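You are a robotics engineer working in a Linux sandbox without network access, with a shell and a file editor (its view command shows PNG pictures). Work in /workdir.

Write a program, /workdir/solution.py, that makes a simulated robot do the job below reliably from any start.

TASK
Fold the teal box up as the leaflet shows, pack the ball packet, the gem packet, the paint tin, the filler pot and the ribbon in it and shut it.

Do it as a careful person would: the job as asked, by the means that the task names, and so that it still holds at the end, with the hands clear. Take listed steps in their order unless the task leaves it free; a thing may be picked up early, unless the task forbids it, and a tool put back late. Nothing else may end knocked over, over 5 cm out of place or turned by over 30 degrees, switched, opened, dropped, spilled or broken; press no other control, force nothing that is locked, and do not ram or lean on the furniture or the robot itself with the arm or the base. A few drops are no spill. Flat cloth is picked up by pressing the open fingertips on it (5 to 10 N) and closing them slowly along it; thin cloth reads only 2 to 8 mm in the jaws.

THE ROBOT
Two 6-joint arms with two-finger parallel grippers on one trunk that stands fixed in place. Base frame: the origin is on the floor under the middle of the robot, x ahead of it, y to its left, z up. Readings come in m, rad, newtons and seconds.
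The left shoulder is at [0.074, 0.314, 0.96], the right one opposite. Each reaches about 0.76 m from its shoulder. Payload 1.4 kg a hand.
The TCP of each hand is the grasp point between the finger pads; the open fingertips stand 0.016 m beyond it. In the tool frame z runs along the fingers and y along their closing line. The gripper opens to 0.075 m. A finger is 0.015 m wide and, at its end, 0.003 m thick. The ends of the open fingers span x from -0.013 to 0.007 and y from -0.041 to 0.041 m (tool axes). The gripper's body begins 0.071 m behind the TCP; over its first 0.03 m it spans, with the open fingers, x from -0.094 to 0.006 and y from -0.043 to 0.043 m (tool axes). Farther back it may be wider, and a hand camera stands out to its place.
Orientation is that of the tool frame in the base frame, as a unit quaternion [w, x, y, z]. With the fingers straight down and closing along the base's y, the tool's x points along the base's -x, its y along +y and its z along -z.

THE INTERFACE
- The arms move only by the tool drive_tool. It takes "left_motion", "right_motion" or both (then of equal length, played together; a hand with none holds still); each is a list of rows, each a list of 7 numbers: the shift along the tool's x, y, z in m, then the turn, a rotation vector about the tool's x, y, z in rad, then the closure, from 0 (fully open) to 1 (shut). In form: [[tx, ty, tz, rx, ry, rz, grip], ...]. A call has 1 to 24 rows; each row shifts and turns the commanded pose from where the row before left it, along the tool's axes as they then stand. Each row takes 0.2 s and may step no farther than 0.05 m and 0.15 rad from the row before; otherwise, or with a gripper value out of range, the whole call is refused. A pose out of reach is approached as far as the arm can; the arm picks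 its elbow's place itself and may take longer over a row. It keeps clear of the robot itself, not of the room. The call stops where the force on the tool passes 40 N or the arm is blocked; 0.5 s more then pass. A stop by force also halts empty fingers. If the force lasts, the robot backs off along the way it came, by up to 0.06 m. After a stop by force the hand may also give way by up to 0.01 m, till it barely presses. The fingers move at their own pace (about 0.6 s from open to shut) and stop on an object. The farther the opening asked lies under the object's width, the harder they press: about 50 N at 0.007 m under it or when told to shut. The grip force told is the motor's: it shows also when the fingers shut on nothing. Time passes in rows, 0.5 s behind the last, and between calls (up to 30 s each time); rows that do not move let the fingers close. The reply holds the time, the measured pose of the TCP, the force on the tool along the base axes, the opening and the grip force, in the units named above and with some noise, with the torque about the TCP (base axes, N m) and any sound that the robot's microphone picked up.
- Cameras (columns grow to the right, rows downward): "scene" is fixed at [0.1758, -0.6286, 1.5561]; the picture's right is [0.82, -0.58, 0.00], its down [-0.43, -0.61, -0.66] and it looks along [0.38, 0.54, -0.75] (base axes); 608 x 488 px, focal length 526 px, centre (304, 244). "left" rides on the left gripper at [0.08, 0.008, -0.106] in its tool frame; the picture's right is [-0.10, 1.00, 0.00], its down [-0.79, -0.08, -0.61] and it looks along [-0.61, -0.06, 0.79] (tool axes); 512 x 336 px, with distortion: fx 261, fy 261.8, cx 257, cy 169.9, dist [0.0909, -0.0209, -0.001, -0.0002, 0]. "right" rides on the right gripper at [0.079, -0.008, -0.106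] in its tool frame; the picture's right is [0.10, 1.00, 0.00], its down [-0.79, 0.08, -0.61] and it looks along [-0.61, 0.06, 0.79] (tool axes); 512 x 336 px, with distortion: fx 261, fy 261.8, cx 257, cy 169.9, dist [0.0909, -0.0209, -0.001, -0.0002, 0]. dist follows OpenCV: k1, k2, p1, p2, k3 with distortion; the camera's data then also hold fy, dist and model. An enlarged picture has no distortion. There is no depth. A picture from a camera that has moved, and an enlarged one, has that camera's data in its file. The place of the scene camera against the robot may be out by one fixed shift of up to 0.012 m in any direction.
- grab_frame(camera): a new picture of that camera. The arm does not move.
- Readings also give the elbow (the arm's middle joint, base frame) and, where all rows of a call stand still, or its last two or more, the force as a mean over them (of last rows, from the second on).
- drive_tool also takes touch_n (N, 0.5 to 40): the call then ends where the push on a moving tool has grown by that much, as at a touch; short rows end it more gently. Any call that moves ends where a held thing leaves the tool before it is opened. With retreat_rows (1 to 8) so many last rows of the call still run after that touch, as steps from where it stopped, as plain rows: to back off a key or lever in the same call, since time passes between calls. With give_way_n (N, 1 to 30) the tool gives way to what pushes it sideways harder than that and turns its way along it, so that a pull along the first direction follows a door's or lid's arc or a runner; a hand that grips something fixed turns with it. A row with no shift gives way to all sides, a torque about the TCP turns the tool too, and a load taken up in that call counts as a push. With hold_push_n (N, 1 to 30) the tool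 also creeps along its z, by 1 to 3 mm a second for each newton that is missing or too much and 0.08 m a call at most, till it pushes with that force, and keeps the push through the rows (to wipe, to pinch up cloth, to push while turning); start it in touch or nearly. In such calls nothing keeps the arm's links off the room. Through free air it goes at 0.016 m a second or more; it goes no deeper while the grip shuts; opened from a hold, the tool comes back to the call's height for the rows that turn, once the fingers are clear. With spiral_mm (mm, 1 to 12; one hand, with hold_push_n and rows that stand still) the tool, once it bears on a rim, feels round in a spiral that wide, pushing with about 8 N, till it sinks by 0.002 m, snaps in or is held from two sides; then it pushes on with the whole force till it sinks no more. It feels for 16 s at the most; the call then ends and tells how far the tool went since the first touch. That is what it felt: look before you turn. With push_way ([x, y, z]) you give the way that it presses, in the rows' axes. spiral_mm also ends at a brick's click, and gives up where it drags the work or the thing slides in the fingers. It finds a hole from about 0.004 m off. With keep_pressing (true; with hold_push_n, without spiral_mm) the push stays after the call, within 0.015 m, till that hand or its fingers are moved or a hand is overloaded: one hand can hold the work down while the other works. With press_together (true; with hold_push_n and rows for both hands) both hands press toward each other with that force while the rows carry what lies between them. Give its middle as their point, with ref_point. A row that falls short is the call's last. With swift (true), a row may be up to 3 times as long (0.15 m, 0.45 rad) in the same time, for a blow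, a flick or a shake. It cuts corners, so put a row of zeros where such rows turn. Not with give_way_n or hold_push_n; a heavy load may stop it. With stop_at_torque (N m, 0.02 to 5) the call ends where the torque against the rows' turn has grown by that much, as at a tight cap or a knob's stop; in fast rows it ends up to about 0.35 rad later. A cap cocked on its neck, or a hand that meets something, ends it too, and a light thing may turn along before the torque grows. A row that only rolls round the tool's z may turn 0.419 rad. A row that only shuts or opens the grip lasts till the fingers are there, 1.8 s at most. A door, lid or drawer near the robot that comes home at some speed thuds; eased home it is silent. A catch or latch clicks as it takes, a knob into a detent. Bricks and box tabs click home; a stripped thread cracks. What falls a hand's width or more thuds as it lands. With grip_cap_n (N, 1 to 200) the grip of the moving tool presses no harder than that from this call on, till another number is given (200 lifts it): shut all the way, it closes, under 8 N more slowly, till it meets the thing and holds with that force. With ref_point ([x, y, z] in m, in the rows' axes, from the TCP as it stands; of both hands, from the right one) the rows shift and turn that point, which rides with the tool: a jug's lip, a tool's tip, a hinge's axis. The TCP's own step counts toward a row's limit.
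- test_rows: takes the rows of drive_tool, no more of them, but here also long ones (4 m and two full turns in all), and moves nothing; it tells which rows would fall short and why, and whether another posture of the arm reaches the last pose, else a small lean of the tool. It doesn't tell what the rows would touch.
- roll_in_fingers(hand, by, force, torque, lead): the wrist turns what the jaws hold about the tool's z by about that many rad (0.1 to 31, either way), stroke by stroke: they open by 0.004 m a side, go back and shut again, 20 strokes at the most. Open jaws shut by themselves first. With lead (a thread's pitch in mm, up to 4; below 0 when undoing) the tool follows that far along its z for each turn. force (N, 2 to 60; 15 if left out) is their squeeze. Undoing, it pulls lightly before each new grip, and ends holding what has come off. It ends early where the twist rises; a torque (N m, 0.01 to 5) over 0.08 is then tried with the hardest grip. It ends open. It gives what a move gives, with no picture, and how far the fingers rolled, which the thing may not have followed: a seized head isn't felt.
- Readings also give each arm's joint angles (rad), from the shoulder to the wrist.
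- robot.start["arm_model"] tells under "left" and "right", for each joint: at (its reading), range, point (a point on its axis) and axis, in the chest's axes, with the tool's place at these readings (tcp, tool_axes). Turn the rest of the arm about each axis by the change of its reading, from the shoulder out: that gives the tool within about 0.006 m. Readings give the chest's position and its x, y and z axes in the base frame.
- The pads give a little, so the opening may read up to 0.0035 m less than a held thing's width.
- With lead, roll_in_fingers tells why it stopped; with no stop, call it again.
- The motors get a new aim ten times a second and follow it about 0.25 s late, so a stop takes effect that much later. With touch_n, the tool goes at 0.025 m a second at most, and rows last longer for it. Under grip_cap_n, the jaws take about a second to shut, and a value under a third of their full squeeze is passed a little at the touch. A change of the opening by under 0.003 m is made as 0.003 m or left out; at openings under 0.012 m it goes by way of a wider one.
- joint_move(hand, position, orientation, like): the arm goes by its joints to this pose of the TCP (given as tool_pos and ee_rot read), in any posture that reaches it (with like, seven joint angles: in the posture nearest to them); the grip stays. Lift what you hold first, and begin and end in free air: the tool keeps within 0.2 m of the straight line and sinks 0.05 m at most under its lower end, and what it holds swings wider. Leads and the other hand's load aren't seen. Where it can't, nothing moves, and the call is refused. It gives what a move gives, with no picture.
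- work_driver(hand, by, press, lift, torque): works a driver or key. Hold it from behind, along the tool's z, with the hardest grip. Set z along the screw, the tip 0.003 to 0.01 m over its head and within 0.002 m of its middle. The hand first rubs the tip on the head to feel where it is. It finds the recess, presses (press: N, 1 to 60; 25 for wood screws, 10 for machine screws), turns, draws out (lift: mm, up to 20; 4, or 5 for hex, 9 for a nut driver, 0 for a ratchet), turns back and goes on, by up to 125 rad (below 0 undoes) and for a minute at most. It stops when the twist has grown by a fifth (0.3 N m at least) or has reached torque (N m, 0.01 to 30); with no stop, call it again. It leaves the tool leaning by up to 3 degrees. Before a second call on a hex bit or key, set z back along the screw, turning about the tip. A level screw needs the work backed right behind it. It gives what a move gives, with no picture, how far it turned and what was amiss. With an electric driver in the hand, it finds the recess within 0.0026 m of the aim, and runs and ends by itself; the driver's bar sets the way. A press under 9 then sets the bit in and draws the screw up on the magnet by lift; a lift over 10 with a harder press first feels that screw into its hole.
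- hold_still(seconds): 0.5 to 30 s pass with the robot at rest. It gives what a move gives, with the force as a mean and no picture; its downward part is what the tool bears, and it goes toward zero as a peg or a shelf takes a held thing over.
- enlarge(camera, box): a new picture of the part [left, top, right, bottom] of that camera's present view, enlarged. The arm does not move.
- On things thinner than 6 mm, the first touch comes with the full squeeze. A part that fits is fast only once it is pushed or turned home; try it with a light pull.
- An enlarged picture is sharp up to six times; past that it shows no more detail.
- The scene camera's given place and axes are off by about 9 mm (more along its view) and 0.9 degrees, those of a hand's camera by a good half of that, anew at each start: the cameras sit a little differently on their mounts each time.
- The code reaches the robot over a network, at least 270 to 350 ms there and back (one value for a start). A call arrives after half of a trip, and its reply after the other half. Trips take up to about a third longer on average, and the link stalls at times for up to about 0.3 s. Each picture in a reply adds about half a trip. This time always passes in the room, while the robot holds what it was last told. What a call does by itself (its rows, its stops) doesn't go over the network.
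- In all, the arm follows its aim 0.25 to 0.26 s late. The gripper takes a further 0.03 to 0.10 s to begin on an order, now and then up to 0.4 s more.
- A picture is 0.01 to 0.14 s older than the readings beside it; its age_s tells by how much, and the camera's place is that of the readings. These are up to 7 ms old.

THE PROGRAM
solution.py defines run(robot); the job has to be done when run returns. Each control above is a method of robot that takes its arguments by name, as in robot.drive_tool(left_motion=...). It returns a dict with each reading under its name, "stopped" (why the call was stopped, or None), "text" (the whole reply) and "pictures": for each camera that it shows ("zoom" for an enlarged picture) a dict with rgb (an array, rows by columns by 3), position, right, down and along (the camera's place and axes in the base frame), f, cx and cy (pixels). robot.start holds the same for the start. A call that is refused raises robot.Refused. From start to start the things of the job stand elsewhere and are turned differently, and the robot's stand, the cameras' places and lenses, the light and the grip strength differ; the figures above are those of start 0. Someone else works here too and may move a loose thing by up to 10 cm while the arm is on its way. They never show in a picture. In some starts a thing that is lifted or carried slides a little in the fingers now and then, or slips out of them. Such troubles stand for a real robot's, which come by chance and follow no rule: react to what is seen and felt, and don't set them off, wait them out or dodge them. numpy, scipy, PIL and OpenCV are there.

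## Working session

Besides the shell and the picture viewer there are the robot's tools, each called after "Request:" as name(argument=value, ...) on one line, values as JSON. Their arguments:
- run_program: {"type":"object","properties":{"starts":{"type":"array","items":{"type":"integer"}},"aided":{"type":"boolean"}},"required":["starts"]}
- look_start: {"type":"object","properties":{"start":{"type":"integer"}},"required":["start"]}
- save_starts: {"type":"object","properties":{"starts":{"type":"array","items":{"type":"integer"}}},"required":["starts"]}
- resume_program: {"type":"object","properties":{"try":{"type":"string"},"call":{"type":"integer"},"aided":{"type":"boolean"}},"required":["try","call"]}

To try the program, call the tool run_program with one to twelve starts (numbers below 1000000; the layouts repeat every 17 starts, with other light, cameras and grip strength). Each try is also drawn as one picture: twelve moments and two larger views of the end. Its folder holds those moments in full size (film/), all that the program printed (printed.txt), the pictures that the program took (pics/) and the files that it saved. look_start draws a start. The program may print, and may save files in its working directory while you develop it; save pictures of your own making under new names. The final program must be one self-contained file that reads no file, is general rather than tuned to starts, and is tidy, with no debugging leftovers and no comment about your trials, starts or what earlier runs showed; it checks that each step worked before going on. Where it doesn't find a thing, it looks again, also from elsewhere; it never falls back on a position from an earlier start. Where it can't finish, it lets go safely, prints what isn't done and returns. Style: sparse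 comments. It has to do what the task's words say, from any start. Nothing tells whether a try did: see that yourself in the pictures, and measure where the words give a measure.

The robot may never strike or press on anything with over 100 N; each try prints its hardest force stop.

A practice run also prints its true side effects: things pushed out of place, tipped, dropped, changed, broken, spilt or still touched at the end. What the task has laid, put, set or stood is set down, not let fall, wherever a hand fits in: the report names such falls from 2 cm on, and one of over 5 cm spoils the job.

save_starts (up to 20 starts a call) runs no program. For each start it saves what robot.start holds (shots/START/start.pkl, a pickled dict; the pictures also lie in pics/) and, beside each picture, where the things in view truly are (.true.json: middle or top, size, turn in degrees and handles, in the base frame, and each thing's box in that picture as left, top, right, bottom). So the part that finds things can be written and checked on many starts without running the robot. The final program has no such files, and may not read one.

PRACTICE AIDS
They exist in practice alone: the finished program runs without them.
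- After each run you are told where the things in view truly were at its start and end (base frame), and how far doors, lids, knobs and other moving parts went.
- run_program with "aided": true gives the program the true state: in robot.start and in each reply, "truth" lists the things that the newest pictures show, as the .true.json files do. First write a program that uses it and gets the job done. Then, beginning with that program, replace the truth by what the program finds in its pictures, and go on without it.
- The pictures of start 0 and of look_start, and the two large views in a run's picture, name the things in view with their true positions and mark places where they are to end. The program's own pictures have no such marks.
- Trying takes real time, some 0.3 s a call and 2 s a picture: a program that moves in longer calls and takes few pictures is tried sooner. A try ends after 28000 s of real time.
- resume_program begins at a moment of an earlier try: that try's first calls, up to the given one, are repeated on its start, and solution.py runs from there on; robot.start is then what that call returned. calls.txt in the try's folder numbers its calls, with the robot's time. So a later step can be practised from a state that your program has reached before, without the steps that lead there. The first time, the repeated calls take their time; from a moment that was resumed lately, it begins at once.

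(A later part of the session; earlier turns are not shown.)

```bash
cd /workdir && cat o.py; cat mk.py; cat src/dev.py 2>/dev/null || cat dev.py
```

```text
import sys,glob,re
"""o.py RUN [from step] : compact log"""
for run in sorted(glob.glob('/workdir/runs/'+sys.argv[1]+'*')):
    k=int(sys.argv[2]) if len(sys.argv)>2 else 0; on=k==0; left=0; print('####',run[14:])
    for l in open(run+'/out.txt'):
        l=l.rstrip(); m=re.match(r'== (\d+)',l)
        if m: on=int(m[1])>=k
        if not on or l.startswith(' cal'): continue
        if 'left the tool' in l: left+=1; continue
        l=re.sub(r' \(the readings are.*|; the commanded.*|approached as far as the arm can','',l).replace('stopped in ','').replace('the force on the tool passed its limit','FORCE')
        l=re.sub(r'T\(\S+ \S+ \S+\) (?=e)','',l).replace(' look ',' ')
        print(l[:170]+(' ~%d'%left if left else '')); left=0
#!/usr/bin/env python3
"""mk.py [-r run state] [-u until] [-v level] [extra.py]: dev build; mk.py final: plain build"""
import sys,glob,base64,zlib,pickle,py_compile
a=sys.argv[1:]; s=''.join(open(f).read() for f in sorted(glob.glob('/workdir/src/*.py')))
if a!=['final']:
    s+=open('/workdir/dev.py').read()
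    while a:
        k=a.pop(0)
        if k=='-r':
            pre=a.pop(0); st=a.pop(0)
            for run in sorted(glob.glob('/workdir/runs/'+pre+'*')):
                if not glob.glob(run+'/state%s.pkl'%st): continue
                b=open(run+'/state%s.pkl'%st,'rb').read()
                s+='RESUME.append(%r)\n'%base64.b64encode(zlib.compress(b)).decode(); print('resume',run,'call',pickle.loads(b)[0])
        elif k=='-u': s+='UNTIL=%s\n'%a.pop(0)
        elif k=='-v': s+='VERBOSE=%s\n'%a.pop(0)
        else: s+=open(k).read()
open('/workdir/solution.py','w').write(s); py_compile.compile('/workdir/solution.py',doraise=True)


# ---- dev harness
import pickle, io, contextlib, traceback, base64, zlib, time, sys
np.set_printoptions(suppress=True, linewidth=200, precision=1)
TN={'right side':'near','left side':'far','right front ear':'near front ear','left front ear':'far front ear','right back ear':'near back ear','left back ear':'far back ear','front wall':'front','wall top':'top','inner wall':'inner','back wall':'back','lid':'lid','lid flap':'flap','right lid wing':'near wing','left lid wing':'far wing'}
def short(n): return ''.join(w[0] for w in n.split()) if ' ' in n else n
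def dump(o):
    if isinstance(o,(Hand,Chain,Box,Ground,Rig)) or type(o).__name__ in('Item',): return ('OBJ',type(o).__name__,{k:dump(v) for k,v in o.__dict__.items() if k not in('robot','left','right')})
    if isinstance(o,list): return [dump(x) for x in o]
    if isinstance(o,dict): return {k:dump(v) for k,v in o.items()}
    return o
def load(o):
    if isinstance(o,tuple) and len(o)==3 and isinstance(o[0],str) and o[0]=='OBJ':
        c=globals()[o[1]]; x=c.__new__(c); x.__dict__.update({k:load(v) for k,v in o[2].items()}); return x
    if isinstance(o,list): return [load(x) for x in o]
    if isinstance(o,dict): return {k:load(v) for k,v in o.items()}
    return o
class Spy:
    def __init__(s,robot,n=0): s.r=robot; s.start=robot.start; s.Refused=robot.Refused; s.n=n; s.T={}; s.now={}; s.calls=[]; s.pic=None; s.t=0; s.upd(robot.start)
    def upd(s,r):
        if 'truth' in r: s.now={t['name']:t for t in r['truth']}; s.T.update(s.now)
        s.t=r.get('t',s.t)
    def folds(s): return {TN[k[9:]]:t['now'] for k,t in s.now.items() if k[9:] in TN}
    def __getattr__(s,name):
        def call(**kw):
            assert s.t<LIMIT,'time limit'; s.n+=1; r=getattr(s.r,name)(**kw); s.upd(r)
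            if r.get('pictures'): s.pic=r['pictures']
            odd=[l for l in r.get('text','').split('\n') if l.startswith(('stopped','heard')) or 'out of reach' in l]
            if odd: print('  ! #%d'%s.n,' | '.join(odd).replace('; the commanded pose is now the measured one','')[:220])
            s.calls.append((s.n,name,kw,{k:v for k,v in r.items() if k not in('pictures','text')}))
            return r
        return call
def state(spy,box=None):
    b=spy.T.get('teal box'); out=''
    if b:
        out='T(%.3f %.3f %.0f%s)'%(*b['centre'][:2],b['yaw']%360-180,' tilt%d'%b['tilt'] if b['tilt'] else '')
        if box: out+=' e(%.0f %.0f %.1f z%.1f)'%((box.spot[0]-b['centre'][0])*1e3,(box.spot[1]-b['centre'][1])*1e3,box.spot[2]/RAD-(b['yaw']%360-180),(box.pose[2,3]-TABLE-CARD/2)*1e3)
    F=spy.folds()
    for n in CREASES:
        t=F.get(n); m=box.fold[n] if box else None
        if box is None:
            if t is not None and abs(t)>3: out+=' %s %.0f'%(short(n),t)
        elif (t is not None and abs(t-m)>3) or n in state.watch: out+=' %s %.0f/%s'%(short(n),m,'%.0f'%t if t is not None else '?')
    return out
state.watch=()
LOOKS=[]; _find=find_box
def find_box(box,view,unsure=None,*a,**kw):
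    t0=time.process_time(); fit=_find(box,view,unsure,*a,**kw); spy=JOB.robot; state.watch=tuple(unsure or ())
    cam=list(spy.pic)[0]; ok=fit.good and all(fit.shows(c) for c in unsure or ())
    if VERBOSE>1 or not ok or unsure: print(' look #%d %s n%d %.2f%s'%(spy.n,cam[0],fit.count,fit.share,'' if ok else ' BAD' if not fit.good else ' UNSHOWN'),state(spy,fit.box))
    pic=dict(spy.pic[cam]); pic['rgb']=cv2.imencode('.png',np.asarray(pic['rgb'],'u1'))[1]
    LOOKS.append(dict(n=spy.n,cam=cam,pic=pic,pose=view.pose,box=(box.pose,box.fold),unsure=unsure,a=a,kw=kw,fit=(fit.box.pose,fit.box.fold,fit.count,fit.share,ok),truth=dict(spy.now),T=dict(spy.T)))
    return fit
def say(*a):
    print('  #%d'%JOB.robot.n,*[round(x,4) if isinstance(x,float) else x for x in a],re.sub(r' (front 90|near 89|far 89|nfe 90|ffe 90|near 90|far 90)','',state(JOB.robot)))
_cal=Hand.calibrate
def cal(self,s,spot,lee):
    r=_cal(self,s,spot,lee)
    if len(s)>4: print(' cal',self.name,len(s),'miss',r[1]*1e3,'dq',self.errors[:6]/RAD,'base',self.errors[6:9]*1e3,'cam',self.errors[9:12]*1e3)
    return r
Hand.calibrate=cal
def traced(cls,*names):
    for n in names:
        def f(self,*a,_f=getattr(cls,n),_n=n,**k):
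            r=_f(self,*a,**k); say(_n); return r
        setattr(cls,n,f)
traced(Builder,'lock_tabs'); traced(Closer,'prop')
def rel(spy,name):
    b=spy.T.get('teal box'); t=spy.now.get(name)
    if not b or not t: return ''
    p=rot(-Z*(b['yaw']-180)*RAD)@(np.array(t['centre'])-b['centre'])
    return 'true in box (%.0f %.0f %.0f) yaw %.0f tilt %d'%(*p*1e3,(t['yaw']-b['yaw']+90)%180-90,t['tilt'])
_spot=Packer.spot_item; ITEMLOOKS=[]
def spot_item(self,item,view,near,span):
    ok=_spot(self,item,view,near,span); spy=self.robot; t=spy.now.get(item.name)
    if not ok: print('  #%d no %s (span %.2f)'%(spy.n,item.name,span)) if span<.1 or item.pose is not None else 0
    elif item.name in self.seats: print('  #%d %s %.2f seat'%(spy.n,item.name,item.score),(self.seats[item.name][:2,3]*1e3).round(),rel(spy,item.name))
    elif span<.1 or t and np.linalg.norm(item.pose[:2,3]-t['centre'][:2])>.03: print('  #%d %s %.2f z%.0f'%(spy.n,item.name,item.score,item.pose[2,3]*1e3-740),((item.pose[:2,3]-t['centre'][:2])*1e3).round() if t else item.pose[:2,3]*1e3)
    return ok
Packer.spot_item=spot_item
LIMIT=3000
VERBOSE=1; RESUME=[]; UNTIL=99; HOOK=None
def run(robot):
    global JOB
    with open('out.txt','w') as o, contextlib.redirect_stdout(o):
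        try:
            if RESUME:
                C=[pickle.loads(zlib.decompress(base64.b64decode(r))) for r in RESUME]; C=[(n,k,load(d)) for n,k,d in C]
                n,k,JOB=min(C,key=lambda c:sum(np.linalg.norm(h.read[:3,3]-robot.start[h.name+'_tool_pos']) for h in c[2].hands)); JOB.robot=Spy(robot,n); JOB.left,JOB.right=JOB.hands; JOB.__dict__.setdefault('rivals',[]); JOB.__dict__.setdefault('home',None)
            else: k=0; JOB=Job(Spy(robot))
            spy=JOB.robot; steps=JOB.steps()
            if HOOK: HOOK(JOB)
            for i in range(k,min(UNTIL,len(steps))):
                print('==',i,steps[i][0],'#%d t=%.0f'%(spy.n,spy.t)); ok=JOB.attempt(*steps[i])
                if i==0: print('edge',JOB.ground.edge,np.round(JOB.flat_spot(),3).tolist(),np.round(JOB.tray_spot(),3).tolist())
                if not ok: print('GAVE UP'); break
                pickle.dump((spy.n,i+1,dump(JOB)),open('state%d.pkl'%(i+1),'wb'))
            else:
                if UNTIL>len(steps): JOB.withdraw()
            print('== end #%d t=%.0f'%(spy.n,spy.t),state(spy))
        except Exception: traceback.print_exc(file=o)
        pickle.dump(LOOKS,open('looks.pkl','wb')); pickle.dump(JOB.robot.calls,open('calls.pkl','wb'))
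```

```bash
cd /workdir && python3 o.py 080_start62 5
```

```text
#### 080_start62
== 5 the wall's top #288 t=654
  #297 top 10 60 0.0038 T(0.373 -0.241 0) front 34 top 75 near 79 nfe 77 nbe 88 far 79 ffe 77 fbe 88
 #303 r n90 0.90 e(-12 -4 0.1 z-0.4) front 35/34 top 59/58
== 6 the inner wall #303 t=688
  #320 roll [50, 45, 58, 56] [-0.4  1.5 -1.6] T(0.367 -0.120 0 tilt1) front 63 top 70 near 88 nfe 87 nbe 88 ffe 82 fbe 87
  #321 roll [65, 42, 52, 56] [-2.  -2.4 -2.7] T(0.366 -0.120 0 tilt1) front 73 top 73 nfe 88 nbe 88 far 78 ffe 85
  #322 roll [80, 41, 46, 55] [-2.   0.1 -5.7] T(0.366 -0.122 0 tilt1) front 82 top 71 nfe 89 nbe 88 far 79 ffe 97
  #323 roll [89, 41, 40, 55] [-2.3  0.8 -5.6] T(0.366 -0.123 0) top 69 nbe 88 far 80 ffe 108
  #324 roll [89, 42, 28, 56] [-1.9 -0.4 -2.6] T(0.366 -0.126 -1) top 73 inner 4 nbe 88 far 83 ffe 109
  #325 roll [89, 42, 18, 56] [-1.9 -0.5 -1. ] T(0.366 -0.126 -1) top 81 inner 6 nbe 88 far 87 ffe 109
  #326 roll [89, 38, 14, 55] [-1.5 -1.8 -0.4] T(0.367 -0.126 -1) top 89 inner 6 nbe 88 ffe 104
  #327 roll [89, 30, 12, 50] [-1.   0.7 -7.4] T(0.366 -0.126 -1) top 97 inner 23 nbe 88
  #328 roll [89, 25, 8, 44] [ -0.6  -0.6 -11.2] T(0.366 -0.126 -1) top 98 inner 38 nbe 88
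  #343 lock_tabs T(0.366 -0.126 0) top 82 inner 97 nbe 88 fbe 87 ~2
== 7 the back wall #351 t=775
 #369 r n43 1.00 UNSHOWN e(-9 -3 0.2 z0.0) top 80/83 inner 99/96 back 6/27
 #372 r n171 0.88 e(-11 -4 -0.1 z-0.6) back 23/27
== 8 the wings and the flap #372 t=819
 #415 r n147 0.96 e(-10 -6 0.1 z-0.9) top 80/84 back -2/? nw 17/20
 #434 r n94 0.92 e(-10 -4 0.0 z-0.2) top 80/84 nw 82/82
 #451 r n85 0.93 e(-10 -6 -0.3 z0.3) top 80/84 nw 93/93
 #469 r n124 0.88 e(-12 -8 -0.3 z1.1) top 80/84 fw 19/19
 #488 r n102 0.92 e(-13 -5 -0.2 z1.3) top 80/84 fw 81/82
 #506 r n105 0.89 e(-10 -8 0.3 z0.5) top 80/84 fw 92/92
 #525 r n127 0.91 e(-13 -5 0.1 z-0.8) top 80/84 flap 18/18
 #544 r n120 0.92 e(-12 -6 0.0 z-0.9) top 80/84 flap 71/69
== 9 packing #546 t=1175
  #553 ball packet 1.00 z8 [-11.  -1.]
  #556 close ball packet 0.9941 [ 0. -1.] T(0.369 -0.124 0) inner 95 flap 69 nw 93 fw 91
  #576 ball packet 0.96 seat [35. 26.] true in box (35 27 12) yaw 0 tilt 0
  #579 gem packet 1.00 z8 [-8. -0.]
  #582 close gem packet 0.9865 [0. 0.] T(0.369 -0.124 0) inner 95 flap 69 nw 93
  #601 gem packet 0.97 seat [-43.  -3.] true in box (-44 -3 11) yaw 0 tilt 0
  #604 paint tin 1.00 z8 [-11.  -2.]
  #608 close paint tin 0.6358 [4. 0.] T(0.369 -0.124 0) top 84 inner 95 flap 69 nw 93 fw 91
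  #628 paint tin 0.89 seat [-32.  44.] true in box (-30 48 12) yaw -23 tilt 0
  #631 filler pot 1.00 z8 [-8. -2.]
  #634 close filler pot 0.9973 [-1. -2.] T(0.369 -0.124 0) top 84 inner 95 flap 69 nw 93 fw 91
  #655 filler pot 1.00 seat [-21. -53.] true in box (-23 -53 12) yaw -8 tilt 0
  #658 ribbon 1.00 z8 [-10.  -1.]
  #662 close ribbon 0.983 [-1. -1.] T(0.369 -0.124 0) inner 95 flap 69 nw 93 fw 91
  #683 ribbon 0.78 seat [ 36. -27.] true in box (35 -24 11) yaw -8 tilt 0
  #686 ball packet 1.00 seat [35. 28.] true in box (36 27 12) yaw 0 tilt 0
  #689 gem packet 0.94 seat [-43.  -4.] true in box (-43 -3 11) yaw 0 tilt 0
  #692 paint tin 0.70 seat [-30.  43.] true in box (-29 48 12) yaw -23 tilt 0
  #695 filler pot 0.99 seat [-20. -53.] true in box (-22 -52 12) yaw -8 tilt 0
  #698 ribbon 0.79 seat [ 36. -26.] true in box (35 -24 11) yaw -8 tilt 0
== 10 shutting the lid #698 t=1485
  #708 steady [-43.1  76.8  51.7] T(0.369 -0.131 0) top 84 inner 95 nbe 87 fbe 87
 #720 r n116 0.91 e(-15 -5 0.4 z0.1) top 80/84 inner 99/95 back 25/? lid 3/-0 flap 66/62
  #720 prop T(0.369 -0.132 0) top 84 inner 95 flap 62 nw 93
  #727 lag -0.0002 T(0.369 -0.132 0) top 84 inner 95 lid 63 flap 62 nw 93
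  #730 tuck (66, 0, 66, 34) T(0.369 -0.132 0) top 84 inner 95 lid 63 flap 62 nw 93 fw 91
  #732 tuck (67, -4, 83, 28) T(0.369 -0.132 0) top 84 inner 95 lid 66 flap 75 nw 93 fw 91
  #735 tuck (69, -7, 100, 25) T(0.369 -0.132 0) top 84 inner 95 lid 72 flap 88 nw 93 fw 91
  #738 tuck (71, -9, 114, 25) T(0.369 -0.132 0) top 84 inner 95 lid 74 flap 92 nw 92 fw 90
  #741 tuck (74, -10, 117, 24) T(0.369 -0.132 0) top 84 inner 95 lid 77 flap 92 nw 92 fw 90
  #744 tuck (78, -10, 117, 24) T(0.369 -0.132 0) top 85 inner 95 lid 78 flap 89 nw 92 fw 90
  #747 tuck (82, -10, 116, 20) T(0.369 -0.133 0) top 87 inner 92 lid 78 flap 88 nw 92 fw 90
  #750 tuck (84, -10, 113, 18) T(0.369 -0.133 0) top 88 inner 91 lid 78 flap 88 nw 92 fw 90
  #753 lag 0.0178 T(0.369 -0.133 0) front 89 top 90 inner 90 lid 78 flap 88 nw 92 fw 90
  #757 tuck (66, 0, 66, 34) T(0.369 -0.133 0) top 90 inner 89 lid 77 flap 89 nw 92
  #759 tuck (67, -4, 83, 28) T(0.369 -0.133 0) top 90 inner 89 lid 77 flap 89 nw 92 fw 90
  #762 tuck (69, -7, 100, 25) T(0.369 -0.133 0) top 90 inner 89 lid 78 flap 88 nw 92 fw 90
  #765 tuck (71, -9, 124, 25) T(0.369 -0.133 0) front 89 top 90 inner 89 lid 78 flap 88 nw 92 fw 90
  #768 tuck (74, -10, 127, 24) T(0.369 -0.133 0) front 89 top 91 inner 88 lid 78 flap 88 nw 92 fw 90
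  #771 tuck (78, -10, 127, 24) T(0.369 -0.133 0) front 89 top 93 inner 86 lid 78 flap 88 nw 92 fw 90
  #774 tuck (82, -10, 126, 20) T(0.369 -0.133 0) front 89 top 94 inner 85 lid 78 flap 88 nw 92 fw 90
  #777 tuck (84, -10, 113, 18) T(0.369 -0.133 0) front 89 top 95 inner 84 lid 78 flap 88 nw 92 fw 90
  #780 lag 0.0183 T(0.368 -0.133 0) top 95 inner 84 lid 78 flap 88 nw 92 fw 90
  #784 tuck (66, 0, 66, 34) T(0.368 -0.134 0) top 95 inner 84 lid 66 flap 69 fw 90
  #787 tuck (67, -4, 83, 28) T(0.369 -0.134 0) top 95 inner 84 lid 66 flap 73 fw 90
  #790 tuck (69, -7, 100, 25) T(0.369 -0.143 -1) top 95 inner 84 lid 68 flap 81 nw 92 fw 90
  #793 tuck (71, -9, 119, 25) T(0.368 -0.149 -1) top 95 inner 84 lid 70 flap 83 nw 92 fw 90
  #796 tuck (74, -10, 122, 24) T(0.366 -0.153 -1) top 95 inner 84 lid 73 flap 81 nw 92 fw 90
  #799 tuck (78, -10, 122, 24) T(0.366 -0.155 -1) top 95 inner 84 lid 76 flap 78 nw 92 fw 90
  #802 tuck (82, -10, 121, 20) T(0.366 -0.155 -1) top 95 inner 84 lid 78 flap 77 nw 92 fw 90
  #805 tuck (84, -10, 113, 18) T(0.366 -0.155 -1) top 95 inner 84 lid 79 flap 75 nw 92 fw 90
  #808 lag 0.0088 T(0.366 -0.155 -1) top 95 inner 84 lid 82 flap 64 nw 92 fw 90
Trouble with shutting the lid: the flap doesn't go in
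  ! #811 right hand out of reach, : row 10 (row 10: joint 4 at its end (1 is at the shoulder); short by 0.011 m and 0.0 rad)
The right hand can't withdraw: joint 4 at its end (1 is at the shoulder)
 #822 r n216 0.67 e(-10 -5 0.1 z-1.9) top 80/95 inner 99/84 back 49/? lid 45/46 flap 66/64
 #822 r n129 0.71 e(-11 -6 0.0 z-0.8) top 80/95 inner 99/84 lid 92/46 flap 89/64 nw 89/92
 #835 r n30 0.83 BAD e(-7 -0 -0.3 z-0.2) top 80/95 inner 99/84 back 49/24 lid 45/74
  #848 steady [-45.7  70.2  63.2] T(0.363 -0.129 0) top 95 inner 84 flap 69 nbe 88
 #851 r n61 0.54 BAD e(-10 -5 -0.8 z0.5) top 80/95 inner 99/84 flap 66/69
 #853 r n95 0.36 BAD e(-13 -44 -1.0 z0.2) top 80/95 inner 99/84
Trouble with shutting the lid: the card isn't in the fingers
 #873 r n284 0.70 e(-10 -4 0.3 z-2.1) top 80/95 back 22/21 lid 50/52 flap 70/69
  #885 steady [-46.8  70.1  63.9] T(0.364 -0.129 -1) top 95 inner 84 flap 69 nbe 88
 #898 r n128 0.85 e(-14 -3 -0.4 z-0.9) top 80/95 inner 99/84 back 12/? lid 38/37 flap 56/56
 #910 r n139 0.88 e(-15 -4 -0.3 z-0.3) top 80/95 inner 99/84 back 11/? lid 38/37 flap 55/55
 #922 r n141 0.87 e(-15 -3 -0.4 z-0.2) top 80/95 inner 99/84 back 11/? lid 38/37 flap 55/55
 #934 r n140 0.84 e(-15 -4 -0.4 z-0.2) top 80/95 inner 99/84 back 12/? lid 38/37 flap 55/55
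Trouble with shutting the lid: the lid can't be set up for shutting
  #949 steady [-45.3  70.4  63.5] T(0.364 -0.130 -1) top 95 inner 84 flap 55 nbe 88
 #961 r n138 0.86 e(-15 -3 0.2 z-0.4) top 80/95 inner 99/84 back 11/? lid 37/37 flap 55/56
 #973 r n139 0.86 e(-15 -4 0.4 z-0.2) top 80/95 inner 99/84 back 11/? lid 37/37 flap 55/56
 #985 r n140 0.84 e(-15 -4 0.4 z-0.1) top 80/95 inner 99/84 back 11/? lid 38/37 flap 55/56
 #997 r n142 0.85 e(-16 -4 0.3 z0.2) top 80/95 inner 99/84 back 11/? lid 37/37 flap 55/55
Trouble with shutting the lid: the lid can't be set up for shutting
  #1012 steady [-43.3  70.   63.8] T(0.365 -0.131 -1) top 95 inner 84 flap 55 nbe 88
 #1024 r n140 0.87 e(-15 -3 -0.3 z-0.3) top 80/95 inner 99/84 back 11/? lid 38/37 flap 55/56
 #1036 r n138 0.86 e(-15 -4 -0.3 z-0.2) top 80/95 inner 99/84 back 11/? lid 38/37 flap 55/55
 #1048 r n141 0.86 e(-16 -4 0.3 z-0.1) top 80/95 inner 99/84 back 11/? lid 38/37 flap 55/56
 #1060 r n140 0.85 e(-16 -3 0.2 z-0.2) top 80/95 inner 99/84 back 12/? lid 37/37 flap 55/55
Trouble with shutting the lid: the lid can't be set up for shutting
GAVE UP
== end #1065 t=2260 T(0.364 -0.133 -2) back 12 lid 38 flap 55 near 90 nbe 88 nw 92 fbe 88 fw 90
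```

```bash
cd /workdir && cat src/i_shut.py src/j_run.py
```

```text
class Closer(Packer):
    """Shuts the lid with the right hand while the left one steadies the box."""

    LID = "back", "lid", "flap"

    def steady(self):
        """The left hand holds the box down with the front wall's top edge in the gap between its fingers."""
        def pose(y, z):
            return self.astride([-0.045, y, z], 58, 0.013, 1)

        for _ in range(3):
            self.hover(self.left, lambda: pose(0.125, 0.095), 0.013)
            self.move(self.left, pose(0.098, 0.051), settle=2)
            self.move(self.left, pose(0.084, 0.051), speed=0.03, settle=1)
            self.move(self.left, pose(0.084, 0.038), speed=0.03)
            self.move(self.left, pose(0.085, 0.042), force=-9 * Z - Y)
            say('steady', (apply(inv(self.box.pose) @ self.left.pose, TIP) * 1e3))
            if self.left.pose[2, 3] > self.left.want[2, 3] - 0.012:
                return
            self.unsteady()
        raise Trouble("the box can't be steadied")

    def unsteady(self):
        self.move(self.left, self.left.want)
        self.move(self.left, raised(backed(self.left.want, 0.04), 0.015))

    def prop(self):
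        """Lifts the lid by its flap so that it stays off the table, in line with the back wall and with the flap half folded."""
        def pose(angles):
            grip = tool([np.sin(lean * RAD), np.cos(lean * RAD), 0], -X, np.array([0.025, -0.325, 0]))
            return self.box.folded(dict(zip(self.LID, angles))).frames["flap"] @ grip

        def now():
            return [self.box.fold[name] for name in self.LID]

        for _ in range(4):
            back, lid, flap = now()
            if back + 0.75 * lid > 15 and lid < 22 and flap < 74:
                return
            goal = 84, -0.5 * max(0, lid - 8), np.interp(flap, (50, 66, 72, 93), (66, 66, 52, 35))
            for lean in (15, 22, 30, 38):
                if min(self.right.ease(T) for T in (backed(pose(now()), 0.06), pose(now()), pose(goal))) > 0.07:
                    break
            self.hover(self.right, lambda: backed(pose(now()), 0.06), 0.04)
            self.move(self.right, pose(now()), settle=1)
            start, end = now(), (max(30, back), 0.25 * lid, 62)
            self.unsure = {"back": (0, end[0] + 15), "lid": (min(lid, 0) - 3, lid + 5), "flap": (40, 95)}
            self.grip(self.right, 0.015)
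            self.seize()
            self.move(self.right, list(map(pose, np.linspace(start, goal, 10))), force=-2 * Y, speed=0.1)
            self.wait(5)
            self.move(self.right, list(map(pose, np.linspace(goal, end, 8))), speed=0.1)
            self.let_go(0.04, 0.06)
            self.box = self.box.folded(dict(zip(self.LID, end)))
            self.see(self.right)
        raise Trouble("the lid can't be set up for shutting")

    def on_lid(self, back, lid, tilt, depth=22):
        """The open right hand whose rear finger pushes the lid: by its edge while that is low, then on its outer face."""
        panel = Box(np.eye(4), {"back": back, "lid": lid}).frames["lid"]
        if back + lid < 90 - tilt:
            point = apply(panel, [0, -0.3034, -CARD / 2]) - rot(X * tilt * RAD) @ Z * depth / 1000
        else:
            point = apply(panel, [0, depth / 1000 - 0.3024, -CARD / 2])
        return self.astride(point, -tilt, OPENING, -1, self.lean)

    def tucking(self, lid, tilt, flap, lever):
        """Pose and opening of the right hand with one finger on the lid and the other on the flap."""
        frames = Box(np.eye(4), {"back": 85, "lid": lid, "flap": flap}).frames
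        point = apply(frames["flap"], [0.01, -0.3024 - lever / 1000, -CARD / 2])
        normal, across = frames["lid"][:3, 2], rot(X * tilt * RAD) @ -Y
        width = (apply(frames["lid"], [0, -0.25, -CARD / 2]) - point) @ normal / (across @ normal)
        return self.astride(point, -tilt, width, 1, self.lean), width

    def pushing(self, back, lid):
        slopes = 109, 124, 134, 144, 151
        tilt, depth = (np.interp(back + lid, slopes, values) for values in ((35, 30, 22, 12, 5), (22, 25, 30, 32, 35)))
        return self.on_lid(back, lid, tilt, depth)

    @property
    def slope(self):
        return self.box.fold["back"] + self.box.fold["lid"]

    def lose_lid(self):
        """From here on the lid may stand anywhere, with its flap free or tucked in."""
        self.box = self.box.folded({"back": 60, "lid": 45})
        self.unsure = {"back": (15, 92), "lid": (-4, 90), "flap": (50, 100)}
        self.rivals = [({"back": 88, "flap": 89, "near wing": 89, "far wing": 89}, {"lid": (70, 96)})]

    def held_up(self, limit):
        lag = self.right.pose[2, 3] - self.right.want[2, 3]
        say('lag', lag)
        return lag > limit

    def swing_lid(self):
        def behind():
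            return self.pushing(self.box.fold["back"], self.box.fold["lid"]) @ frame(None, -0.015 * Y)

        self.hover(self.right, lambda: backed(behind(), 0.06), OPENING)
        self.move(self.right, behind(), speed=0.08, settle=1)
        back, lid = self.box.fold["back"], np.clip(self.box.fold["lid"], 0, 61)
        way = [(angle, lid) for angle in np.arange(89, back, -10)[::-1]] + [(89, angle) for angle in np.arange(62, lid, -9)[::-1]]
        self.lose_lid()
        self.move(self.right, [self.pushing(*angles) for angles in way], speed=0.08, settle=1)
        if self.held_up(0.012):
            raise Trouble("the wings don't go in")

    def tuck(self):
        """Curls the flap under, so that it enters behind the front wall as the lid comes down."""
        for curl in (0, 10, 5):
            for step in ((66, 0, 66, 34), (67, -4, 83, 28), (69, -7, 100, 25), (71, -9, 114 + curl, 25),
                         (74, -10, 117 + curl, 24), (78, -10, 117 + curl, 24), (82, -10, 116 + curl, 20), (84, -10, 113, 18)):
                pose, width = self.tucking(*step)
                self.move(self.right, [pose] * 2, width, -1.5 * Y * (step[2] > 90), speed=0.04, settle=2)
                say('tuck', step)
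            self.move(self.right, self.on_lid(89, 80, -5, 52), OPENING, speed=0.04, settle=1)
            self.move(self.right, self.on_lid(89, 85, 10, 52), speed=0.04)
            if not self.held_up(0.007):
                return
            self.move(self.right, [self.on_lid(89, 75, 0, 52), self.pushing(89, 62)], speed=0.04)
        raise Trouble("the flap doesn't go in")

    def press(self):
        for step in ((89, 87, 15), (90, 90, 15), (90, 92, 15)):
            self.move(self.right, self.on_lid(*step, 52), speed=0.04, settle=1)
            if self.held_up(0.015):
                raise Trouble("the lid doesn't go down")
        self.wait(15)
        self.move(self.right, raised(self.right.want, 0.09), speed=0.04)

    def shut(self):
        hand = self.right
        if self.unsure:
            self.search(hand)
        if self.slope > 175:
            return
        if self.box.fold["back"] < 60:
            self.bring(self.tray_spot(0.082))
        self.park(hand)
        self.steady()
        if self.slope > 100:
            self.lose_lid()
            self.search(hand)
        if self.slope < 100:
            for side in SIDES:
                if self.box.fold[side + " back ear"] < 78:
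                    self.ear(side + " back ear", 78, 110)
            self.prop()
        for self.lean in (0, 8, 14, 20):
            if min(hand.ease(T) for T in (self.pushing(25, 0), self.pushing(89, 10), self.tucking(82, -10, 116, 20)[0])) > 0.07:
                break
        if self.slope < 168:
            self.swing_lid()
            self.tuck()
        else:
            self.go(hand, raised(self.on_lid(89, 81, 10, 52), 0.02), OPENING)
            self.lose_lid()
        self.press()
        self.unsteady()
        self.park(self.left, TABLE + 0.11)
        self.search(hand)
        if self.slope < 175:
            raise Trouble("the lid doesn't stay shut")


class Job(Closer):
    def steps(self):
        return [("finding the box", self.survey),
                ("the side walls", self.sides),
                ("gauging the left arm", self.gauge_left),
                ("the ears", self.ears),
                ("the front wall", self.front),
                ("the wall's top", self.top),
                ("the inner wall", self.tray),
                ("the back wall", self.back),
                ("the wings and the flap", self.wings),
                ("packing", self.pack),
                ("shutting the lid", self.shut)]

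    def withdraw(self):
        """Lets go and lifts both hands clear."""
        waiting = list(self.hands)
        for hand in self.hands[::-1] * 3:
            if hand in waiting:
                try:
                    if apply(hand.want, TIP)[2] < self.clear_height():
                        self.travel(hand, hand.want, min(OPENING, hand.opening + 0.02))
                    self.park(hand)
                    waiting.remove(hand)
                except Trouble as trouble:
                    print(f"The {hand.name} hand can't withdraw: {trouble}")
        self.drop_hold()

    def attempt(self, name, step):
        for _ in range(5):
            try:
                step()
                return True
            except (Trouble, self.robot.Refused) as trouble:
                print(f"Trouble with {name}: {trouble}")
                self.withdraw()
        return False


def run(robot):
    job = Job(robot)
    steps = job.steps()
    while steps and job.attempt(*steps[0]):
        steps.pop(0)
    job.withdraw()
    print("Not done: " + ", ".join(name for name, _ in steps) if steps else "The box is folded, packed and shut.")
```

```bash
cd /workdir && cat src/g_build.py
```

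```text
def tipped(angle):
    return about(PANELS["back"][1] - Z * CARD / 2, X * angle * RAD)


class Builder(Folder):
    """Folds the box step by step."""

    HOLD = [["near"], [-0.03], (30, 20), (-Y, Y)]
    TRAY = {"front": 89.5, "top": 80, "inner": 99, "far": 89, "near": 89, "far front ear": 89.5, "near front ear": 89.5}

    def sides(self):
        for _ in range(3):
            flat = [side for side in ("far", "near") if self.box.fold[side] < 55]
            if len(flat) < 2:
                support = 0.09 if "near" in flat else 0.07 if flat else 0.045
                self.bring(self.flat_spot(support), [side for side in SIDES if side not in flat])
            if flat:
                self.crease(*self.side_site(flat), 60)
        # a far wall that leans out would hold its ear up in the inner wall's way
        for side, least, wanted in (("near", 64, 68), ("far", 68, 82)):
            if self.box.fold[side] < wanted:
                self.crease(*self.side_site([side]), least, wanted)

    def gauge_left(self):
        self.park(self.right)
        self.study(self.left, 0.002)

    def astride(self, point, tilt, width=0.0, finger=0, lean=0):
        """A hand whose jaws close along the box's y, pointing back by tilt; finger 1 is the front one, -1 the other."""
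        z = rot(-X * tilt * RAD) @ [np.sin(lean * RAD), 0, -np.cos(lean * RAD)]
        return self.box.pose @ tool(z, -X, np.array(point), TIP + Y * finger * width / 2 + X * 0.0005 * lean)

    def pin(self, x):
        """The left hand pins the blank's front end to the table."""
        def pose(height):
            return self.astride([x, 0.182, CARD + height], 41)

        self.hover(self.left, lambda: backed(pose(0.02), 0.1), 0)
        self.move(self.left, pose(0.008), settle=1)
        self.move(self.left, pose(-0.004), speed=0.03)
        self.move(self.left, pose(0), force=-12 * Z)
        say('pinned', (apply(inv(self.box.pose) @ self.left.pose, TIP) * 1e3))

    def unpin(self):
        self.move(self.left, self.left.want)
        self.move(self.left, backed(raised(self.left.want, 0.02), 0.1))

    def ear(self, name, least, goal):
        """Takes an ear by its faces from above and twists it in."""
        side = PANELS[name][0]
        s, e = SIDES[side], PANELS[name][2][0]

        def pose(angle, tilt, upright=87):
            grip = tool([-s * np.cos(tilt * RAD), -e * np.sin(tilt * RAD), 0], Y * e * s, np.array([s * 0.1135, e * 0.1305, 0]))
            return self.box.folded({side: upright, name: angle}).frames[name] @ grip

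        def entry(lead, tilt):
            angle = self.box.fold[name]
            return frame(pose(angle + lead, tilt)[:3, :3], pose(angle, tilt, self.box.fold[side])[:3, 3])

        def key_poses(how):
            return [backed(entry(*how), 0.06), entry(*how)] + [pose(angle, how[1]) for angle in (60, 105, goal)]

        for _ in range(4):
            lead, tilt = self.right.easiest(list(itertools.product((0, 12, 22, 30), (0, 10, 20))), key_poses)
            self.hover(self.right, lambda: backed(entry(lead, tilt), 0.06), 0.04)
            if self.box.fold[name] > least:
                return
            self.move(self.right, entry(lead, tilt), settle=1)
            self.unsure = {side: (55, 100), name: (0, 125)}
            self.grip(self.right, 0.015)
            self.seize()
            self.turn(lambda angle: pose(angle, tilt), self.box.fold[name] + lead, goal, 88)
            self.let_go(0.026, 0.07)
            self.see(self.right)
            if self.box.fold[name] > least:
                return
        raise Trouble(f"the {name} doesn't stay in")

    def ears(self):
        self.bring(self.flat_spot())
        pinned = None
        for name, pin in (("far back ear", -0.055), ("near back ear", -0.055), ("far front ear", -0.055), ("near front ear", 0.055)):
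            least, goal = (66, 132) if "front" in name else (76, 149)
            if self.box.fold[name] > least:
                continue
            if pin != pinned:
                if pinned:
                    self.aside()
                    self.unpin()
                self.pin(pin)
                pinned = pin
            self.ear(name, least, goal)
        if pinned:
            self.unpin()

    def aside(self):
        self.go(self.right, tool([0.25, 0, -1], -X, apply(self.box.pose, [-0.03, -0.12, 0.13])))

    def front(self):
        """The right hand lifts the blank's front end for the left to get under it and push the wall up."""
        def wedge(y, z):
            return self.astride([-0.01, y, z], 52)

        for _ in range(3):
            if self.box.fold["front"] > 35:
                return
            self.bring(self.flat_spot())
            self.take_side(self.HOLD, self.box.pose @ tipped(10), lying(*self.tray_spot()))
            self.carry(tipped(10))
            self.go(self.left, wedge(0.23, 0.11), 0)
            self.move(self.left, wedge(0.215, 0.024), settle=1)
            self.move(self.left, wedge(0.168, 0.022), speed=0.05)
            self.carry(np.eye(4))
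            self.unsure = {"front": (0, 75), "top": (0, 15)}
            arc = [(25, 0.078), (35, 0.07), (50, 0.06), (65, 0.048), (80, 0.042), (86, 0.04)]
            self.move(self.left, [wedge(0.09 + r * np.cos(a * RAD), r * np.sin(a * RAD)) for a, r in arc], speed=0.06, settle=1)
            self.move(self.right, self.right.want, force=4 * Y)
            self.move(self.left, self.left.want, force=-4 * Y)
            self.wait(6)
            self.move(self.right, self.right.want)
            self.move(self.left, [wedge(0.125, 0.045), wedge(0.19, 0.06), wedge(0.22, 0.13)], speed=0.08)
            self.park(self.left)
            self.let_go()
            self.see(self.right)
        raise Trouble("the front wall doesn't stay up")

    def top(self):
        """Takes the inner wall and the narrow top strip by their faces, so that only the strip's own crease can give."""
        hand, depth, press = self.right, 0.142, 2 * Y - 6 * Z

        def pose(front, top):
            point = np.array([0.0004 * lean - 0.014, depth + 0.01 * np.sin(lean * RAD), 0])
            grip = tool([np.sin(lean * RAD), -np.cos(lean * RAD), 0], -X, point)
            return self.box.folded({"front": front, "top": top}).frames["top"] @ grip

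        def path(*corners):
            return [pose(*angles) for a, b in zip(corners, corners[1:]) for angles in np.linspace(a, b, 7)[1:]]

        def overhang():
            return 0.06 * np.sin((slope - self.box.fold["front"] - self.box.fold["top"]) * RAD)

        def entry(distance):
            return pose(self.box.fold["front"], slope - self.box.fold["front"]) @ frame(None, [0, overhang() / 2, -distance])

        for _ in range(4):
            if self.box.fold["top"] > 42:
                return
            self.bring(self.flat_spot())
            least = max(60, self.box.fold["front"] + self.box.fold["top"])
            for lean, slope in sorted(itertools.product((0, 10, 20, 30), least + np.arange(0, 40, 10)),
                                      key=lambda way: way[0] + 1.5 * way[1]):
                if min(hand.ease(entry(0.075)), hand.ease(entry(0))) > 0.07:
                    break
            self.hover(hand, lambda: entry(0.075), OPENING)
            start = self.box.fold["front"], slope - self.box.fold["front"]
            self.unsure = {"front": (10, 75), "top": (0, 90)}
            self.move(hand, entry(0), min(OPENING, abs(overhang()) + 0.024), settle=2)
            self.move(hand, pose(*start), 0.008, speed=0.015, settle=1)
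            self.seize()
            self.move(hand, path(start, (26, min(slope - 26, 70)), (27, 76)), force=press, speed=0.06)
            say('top', lean, slope, hand.pose[2, 3] - hand.want[2, 3])
            # a hand that stays high has the front wall in its grip too
            if hand.pose[2, 3] > hand.want[2, 3] + 0.018:
                self.move(hand, path((27, 76), start), speed=0.08)
                depth += 0.003
            else:
                self.move(hand, path((27, 76), (25, 105)), force=press, speed=0.08)
                self.wait(7)
                self.move(hand, path((25, 105), (35, 58)), speed=0.08)
            self.let_go(0.04, 0.085)
            self.see(hand)
        raise Trouble("the wall's top doesn't stay bent")

    def clamp(self, height, width, tilt=0):
        """The left hand astride the front wall, with its front finger on the wall's outer face."""
        def pose(lean, height, width, tilt=0):
            return self.astride([-0.01, 0.088, height], tilt, width, 1, lean)

        def key_poses(lean):
            return [pose(lean, 0.09, OPENING), (pose(lean, 0.02, 0.01), -30 * Z)]

        self.lean = self.left.easiest((0, 8, 14, 20), key_poses)
        return pose(self.lean, height, width, tilt)

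    def roll_over(self):
        """One finger of the left hand stands the front wall up, the other folds the inner wall down behind it."""
        hand, before = self.left, self.box

        def push(front, height, tilt, width):
            wall = Box(np.eye(4), {"front": front}).frames["front"]
            return self.astride(apply(wall, [-0.01, 0.0865 + height / 1000, -CARD / 2]), tilt, width / 1000, 1, self.lean)

        down = self.clamp(0.02, 0.038, 4)
        width = np.interp(sum(before.fold[name] for name in ("front", "top", "inner")), (100, 160), (0.04, 0.062))
        point = apply(inv(before.pose) @ before.frames["inner"], [-0.01, 0.1845, -0.015 - CARD / 2])
        start = self.astride(point, 72 - 800 * width, width, -1, self.lean)
        self.go(hand, frame(None, [0, 0.02, 0.05]) @ start, width)
        self.move(hand, start, settle=1)
        self.box, self.unsure = before.folded(self.TRAY), {"front": (20, 95)}
        self.rivals = [(before.fold, {"front": (20, 95), "top": (30, 130)})]
        self.move(self.right, self.right.want, force=2 * Y)
        for *way, forward, press in ((50, 45, 58, 56, 0, 0), (65, 42, 52, 56, 2, 0), (80, 41, 46, 55, 3, 0), (89, 41, 40, 55, 4, 0),
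                                     (89, 42, 28, 56, 4, 0), (89, 42, 18, 56, 3, 0), (89, 38, 14, 55, 2, 3),
                                     (89, 30, 12, 50, 1, 6), (89, 25, 8, 44, 0, 7)):
            if way[0] > before.fold["front"]:
                self.move(hand, push(*way), way[-1] / 1000, -forward * Y - press * Z, speed=0.04)
                say('roll', way, (apply(inv(self.box.pose) @ hand.pose, TIP) - apply(inv(self.box.pose) @ hand.want, TIP)) * 1e3)
        self.move(self.right, self.right.want)
        # the front ears stand in the way till the inner wall has wedged them back
        for press in (7, 14, 21):
            if apply(hand.pose, TIP)[2] > TABLE + 0.027:
                self.move(hand, down, 0.038, -press * Z, speed=0.03)
                say('down', press, apply(hand.pose, TIP)[2])

    def lock_tabs(self):
        """Clamps the inner wall to the front wall and drags it down until its tabs click into their slots."""
        hand = self.left
        self.move(hand, self.clamp(0.02, 0.04), 0.04, speed=0.03, settle=2)
        for width in (0.033, 0.026, 0.02, 0.014, 0.009, 0.005):
            self.move(hand, [self.clamp(0.02, width)] * 2, width, speed=0.03)
        self.wait(3)
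        for squeeze, press in ((13, 26), (18, 32), (10, 26), (24, 36)):
            if not self.locked:
                self.move(hand, self.clamp(0.022, 0.012), 0.016, settle=1)
                self.grip(hand, 0, cap=squeeze)
                say('closed', hand.opening, hand.squeeze)
                self.move(hand, [self.clamp(0.02, 0.008)] * 4, 0, -press * Z, cap=squeeze)
                say('dragged', squeeze, press)
                self.move(hand, hand.want, 0, -8 * Z, cap=squeeze)
        self.move(hand, hand.want, 0.04, hand.force)
        self.move(hand, [self.clamp(0.02, 0.055), self.clamp(0.1, 0.055)], OPENING)

    def tray(self):
        for last in (False, False, True):
            if not self.locked:
                self.see(self.right)
                if not self.lies_at(self.tray_spot(), 0.03):
                    self.bring(self.flat_spot())
                if self.box.fold["front"] < 80 < self.box.fold["inner"]:
                    self.box, self.unsure = self.box.folded({"top": 55}), {"inner": (0, 100)}
                self.take_side(self.HOLD, lying(*self.tray_spot()))
                self.slide(self.tray_spot())
                if self.box.fold["front"] < 80:
                    self.roll_over()
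                else:
                    self.go(self.left, self.clamp(0.1, 0.055), OPENING)
                self.lock_tabs()
            if self.locked:
                self.box, self.unsure, self.rivals = self.box.folded(self.TRAY), {}, []
            self.park(self.left)
            if self.held:
                self.carry(np.eye(4))
                self.let_go()
            self.see(self.right)
            if self.locked or last and self.clicks and self.box.fold["front"] > 86:
                return
        raise Trouble("the tabs don't click")

    def back(self):
        """Tips the tray over its back edge, so that the table folds the back wall."""
        for _ in range(3):
            if self.box.fold["back"] > 12:
                return
            self.bring(self.tray_spot())
            self.take_side([["near"], [-0.03], [-25], [-Y]])
            most = self.right.easiest(range(88, 66, -4), lambda angle: [self.box.pose @ tipped(angle) @ self.held[0]], 0.02)
            tilts = [tipped(angle) for angle in np.linspace(0, most, 13)]
            self.unsure = {"back": (0, 45)}
            self.carry(*tilts, speed=0.1)
            self.carry(*tilts[::-1], speed=0.1)
            self.let_go()
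            self.see(self.right)
        raise Trouble("the back wall doesn't stay up")

    def hold_tray(self):
        """The left hand takes the front wall and holds the tray down."""
        self.hover(self.left, lambda: self.clamp(0.1, 0.05), OPENING)
        self.move(self.left, self.clamp(0.035, 0.03), 0.05, speed=0.08, settle=1)
        self.move(self.left, self.clamp(0.035, 0.009), 0.03, speed=0.05, settle=1)
        self.grip(self.left, 0.004)
        if not 0.005 < self.left.opening < 0.014:
            raise Trouble("the front wall isn't in the fingers")
        self.move(self.left, self.left.want, force=-7 * Z)

    def release_tray(self):
        self.move(self.left, self.left.want)
        self.move(self.left, [self.clamp(0.035, 0.03), self.clamp(0.1, 0.04)], 0.05)

    def wings(self):
        self.bring(self.tray_spot(0.082), leeway=0.007)
        self.park(self.right)
        self.hold_tray()
        for wing in ("near wing", "far wing"):
            if self.box.fold[wing] < 84:
                self.crease(wing, (-0.235, -Y, 157), 84, 88)
        if self.box.fold["flap"] < 55:
            self.crease("flap", (-0.015, -X, 118), 55)
        self.release_tray()
```

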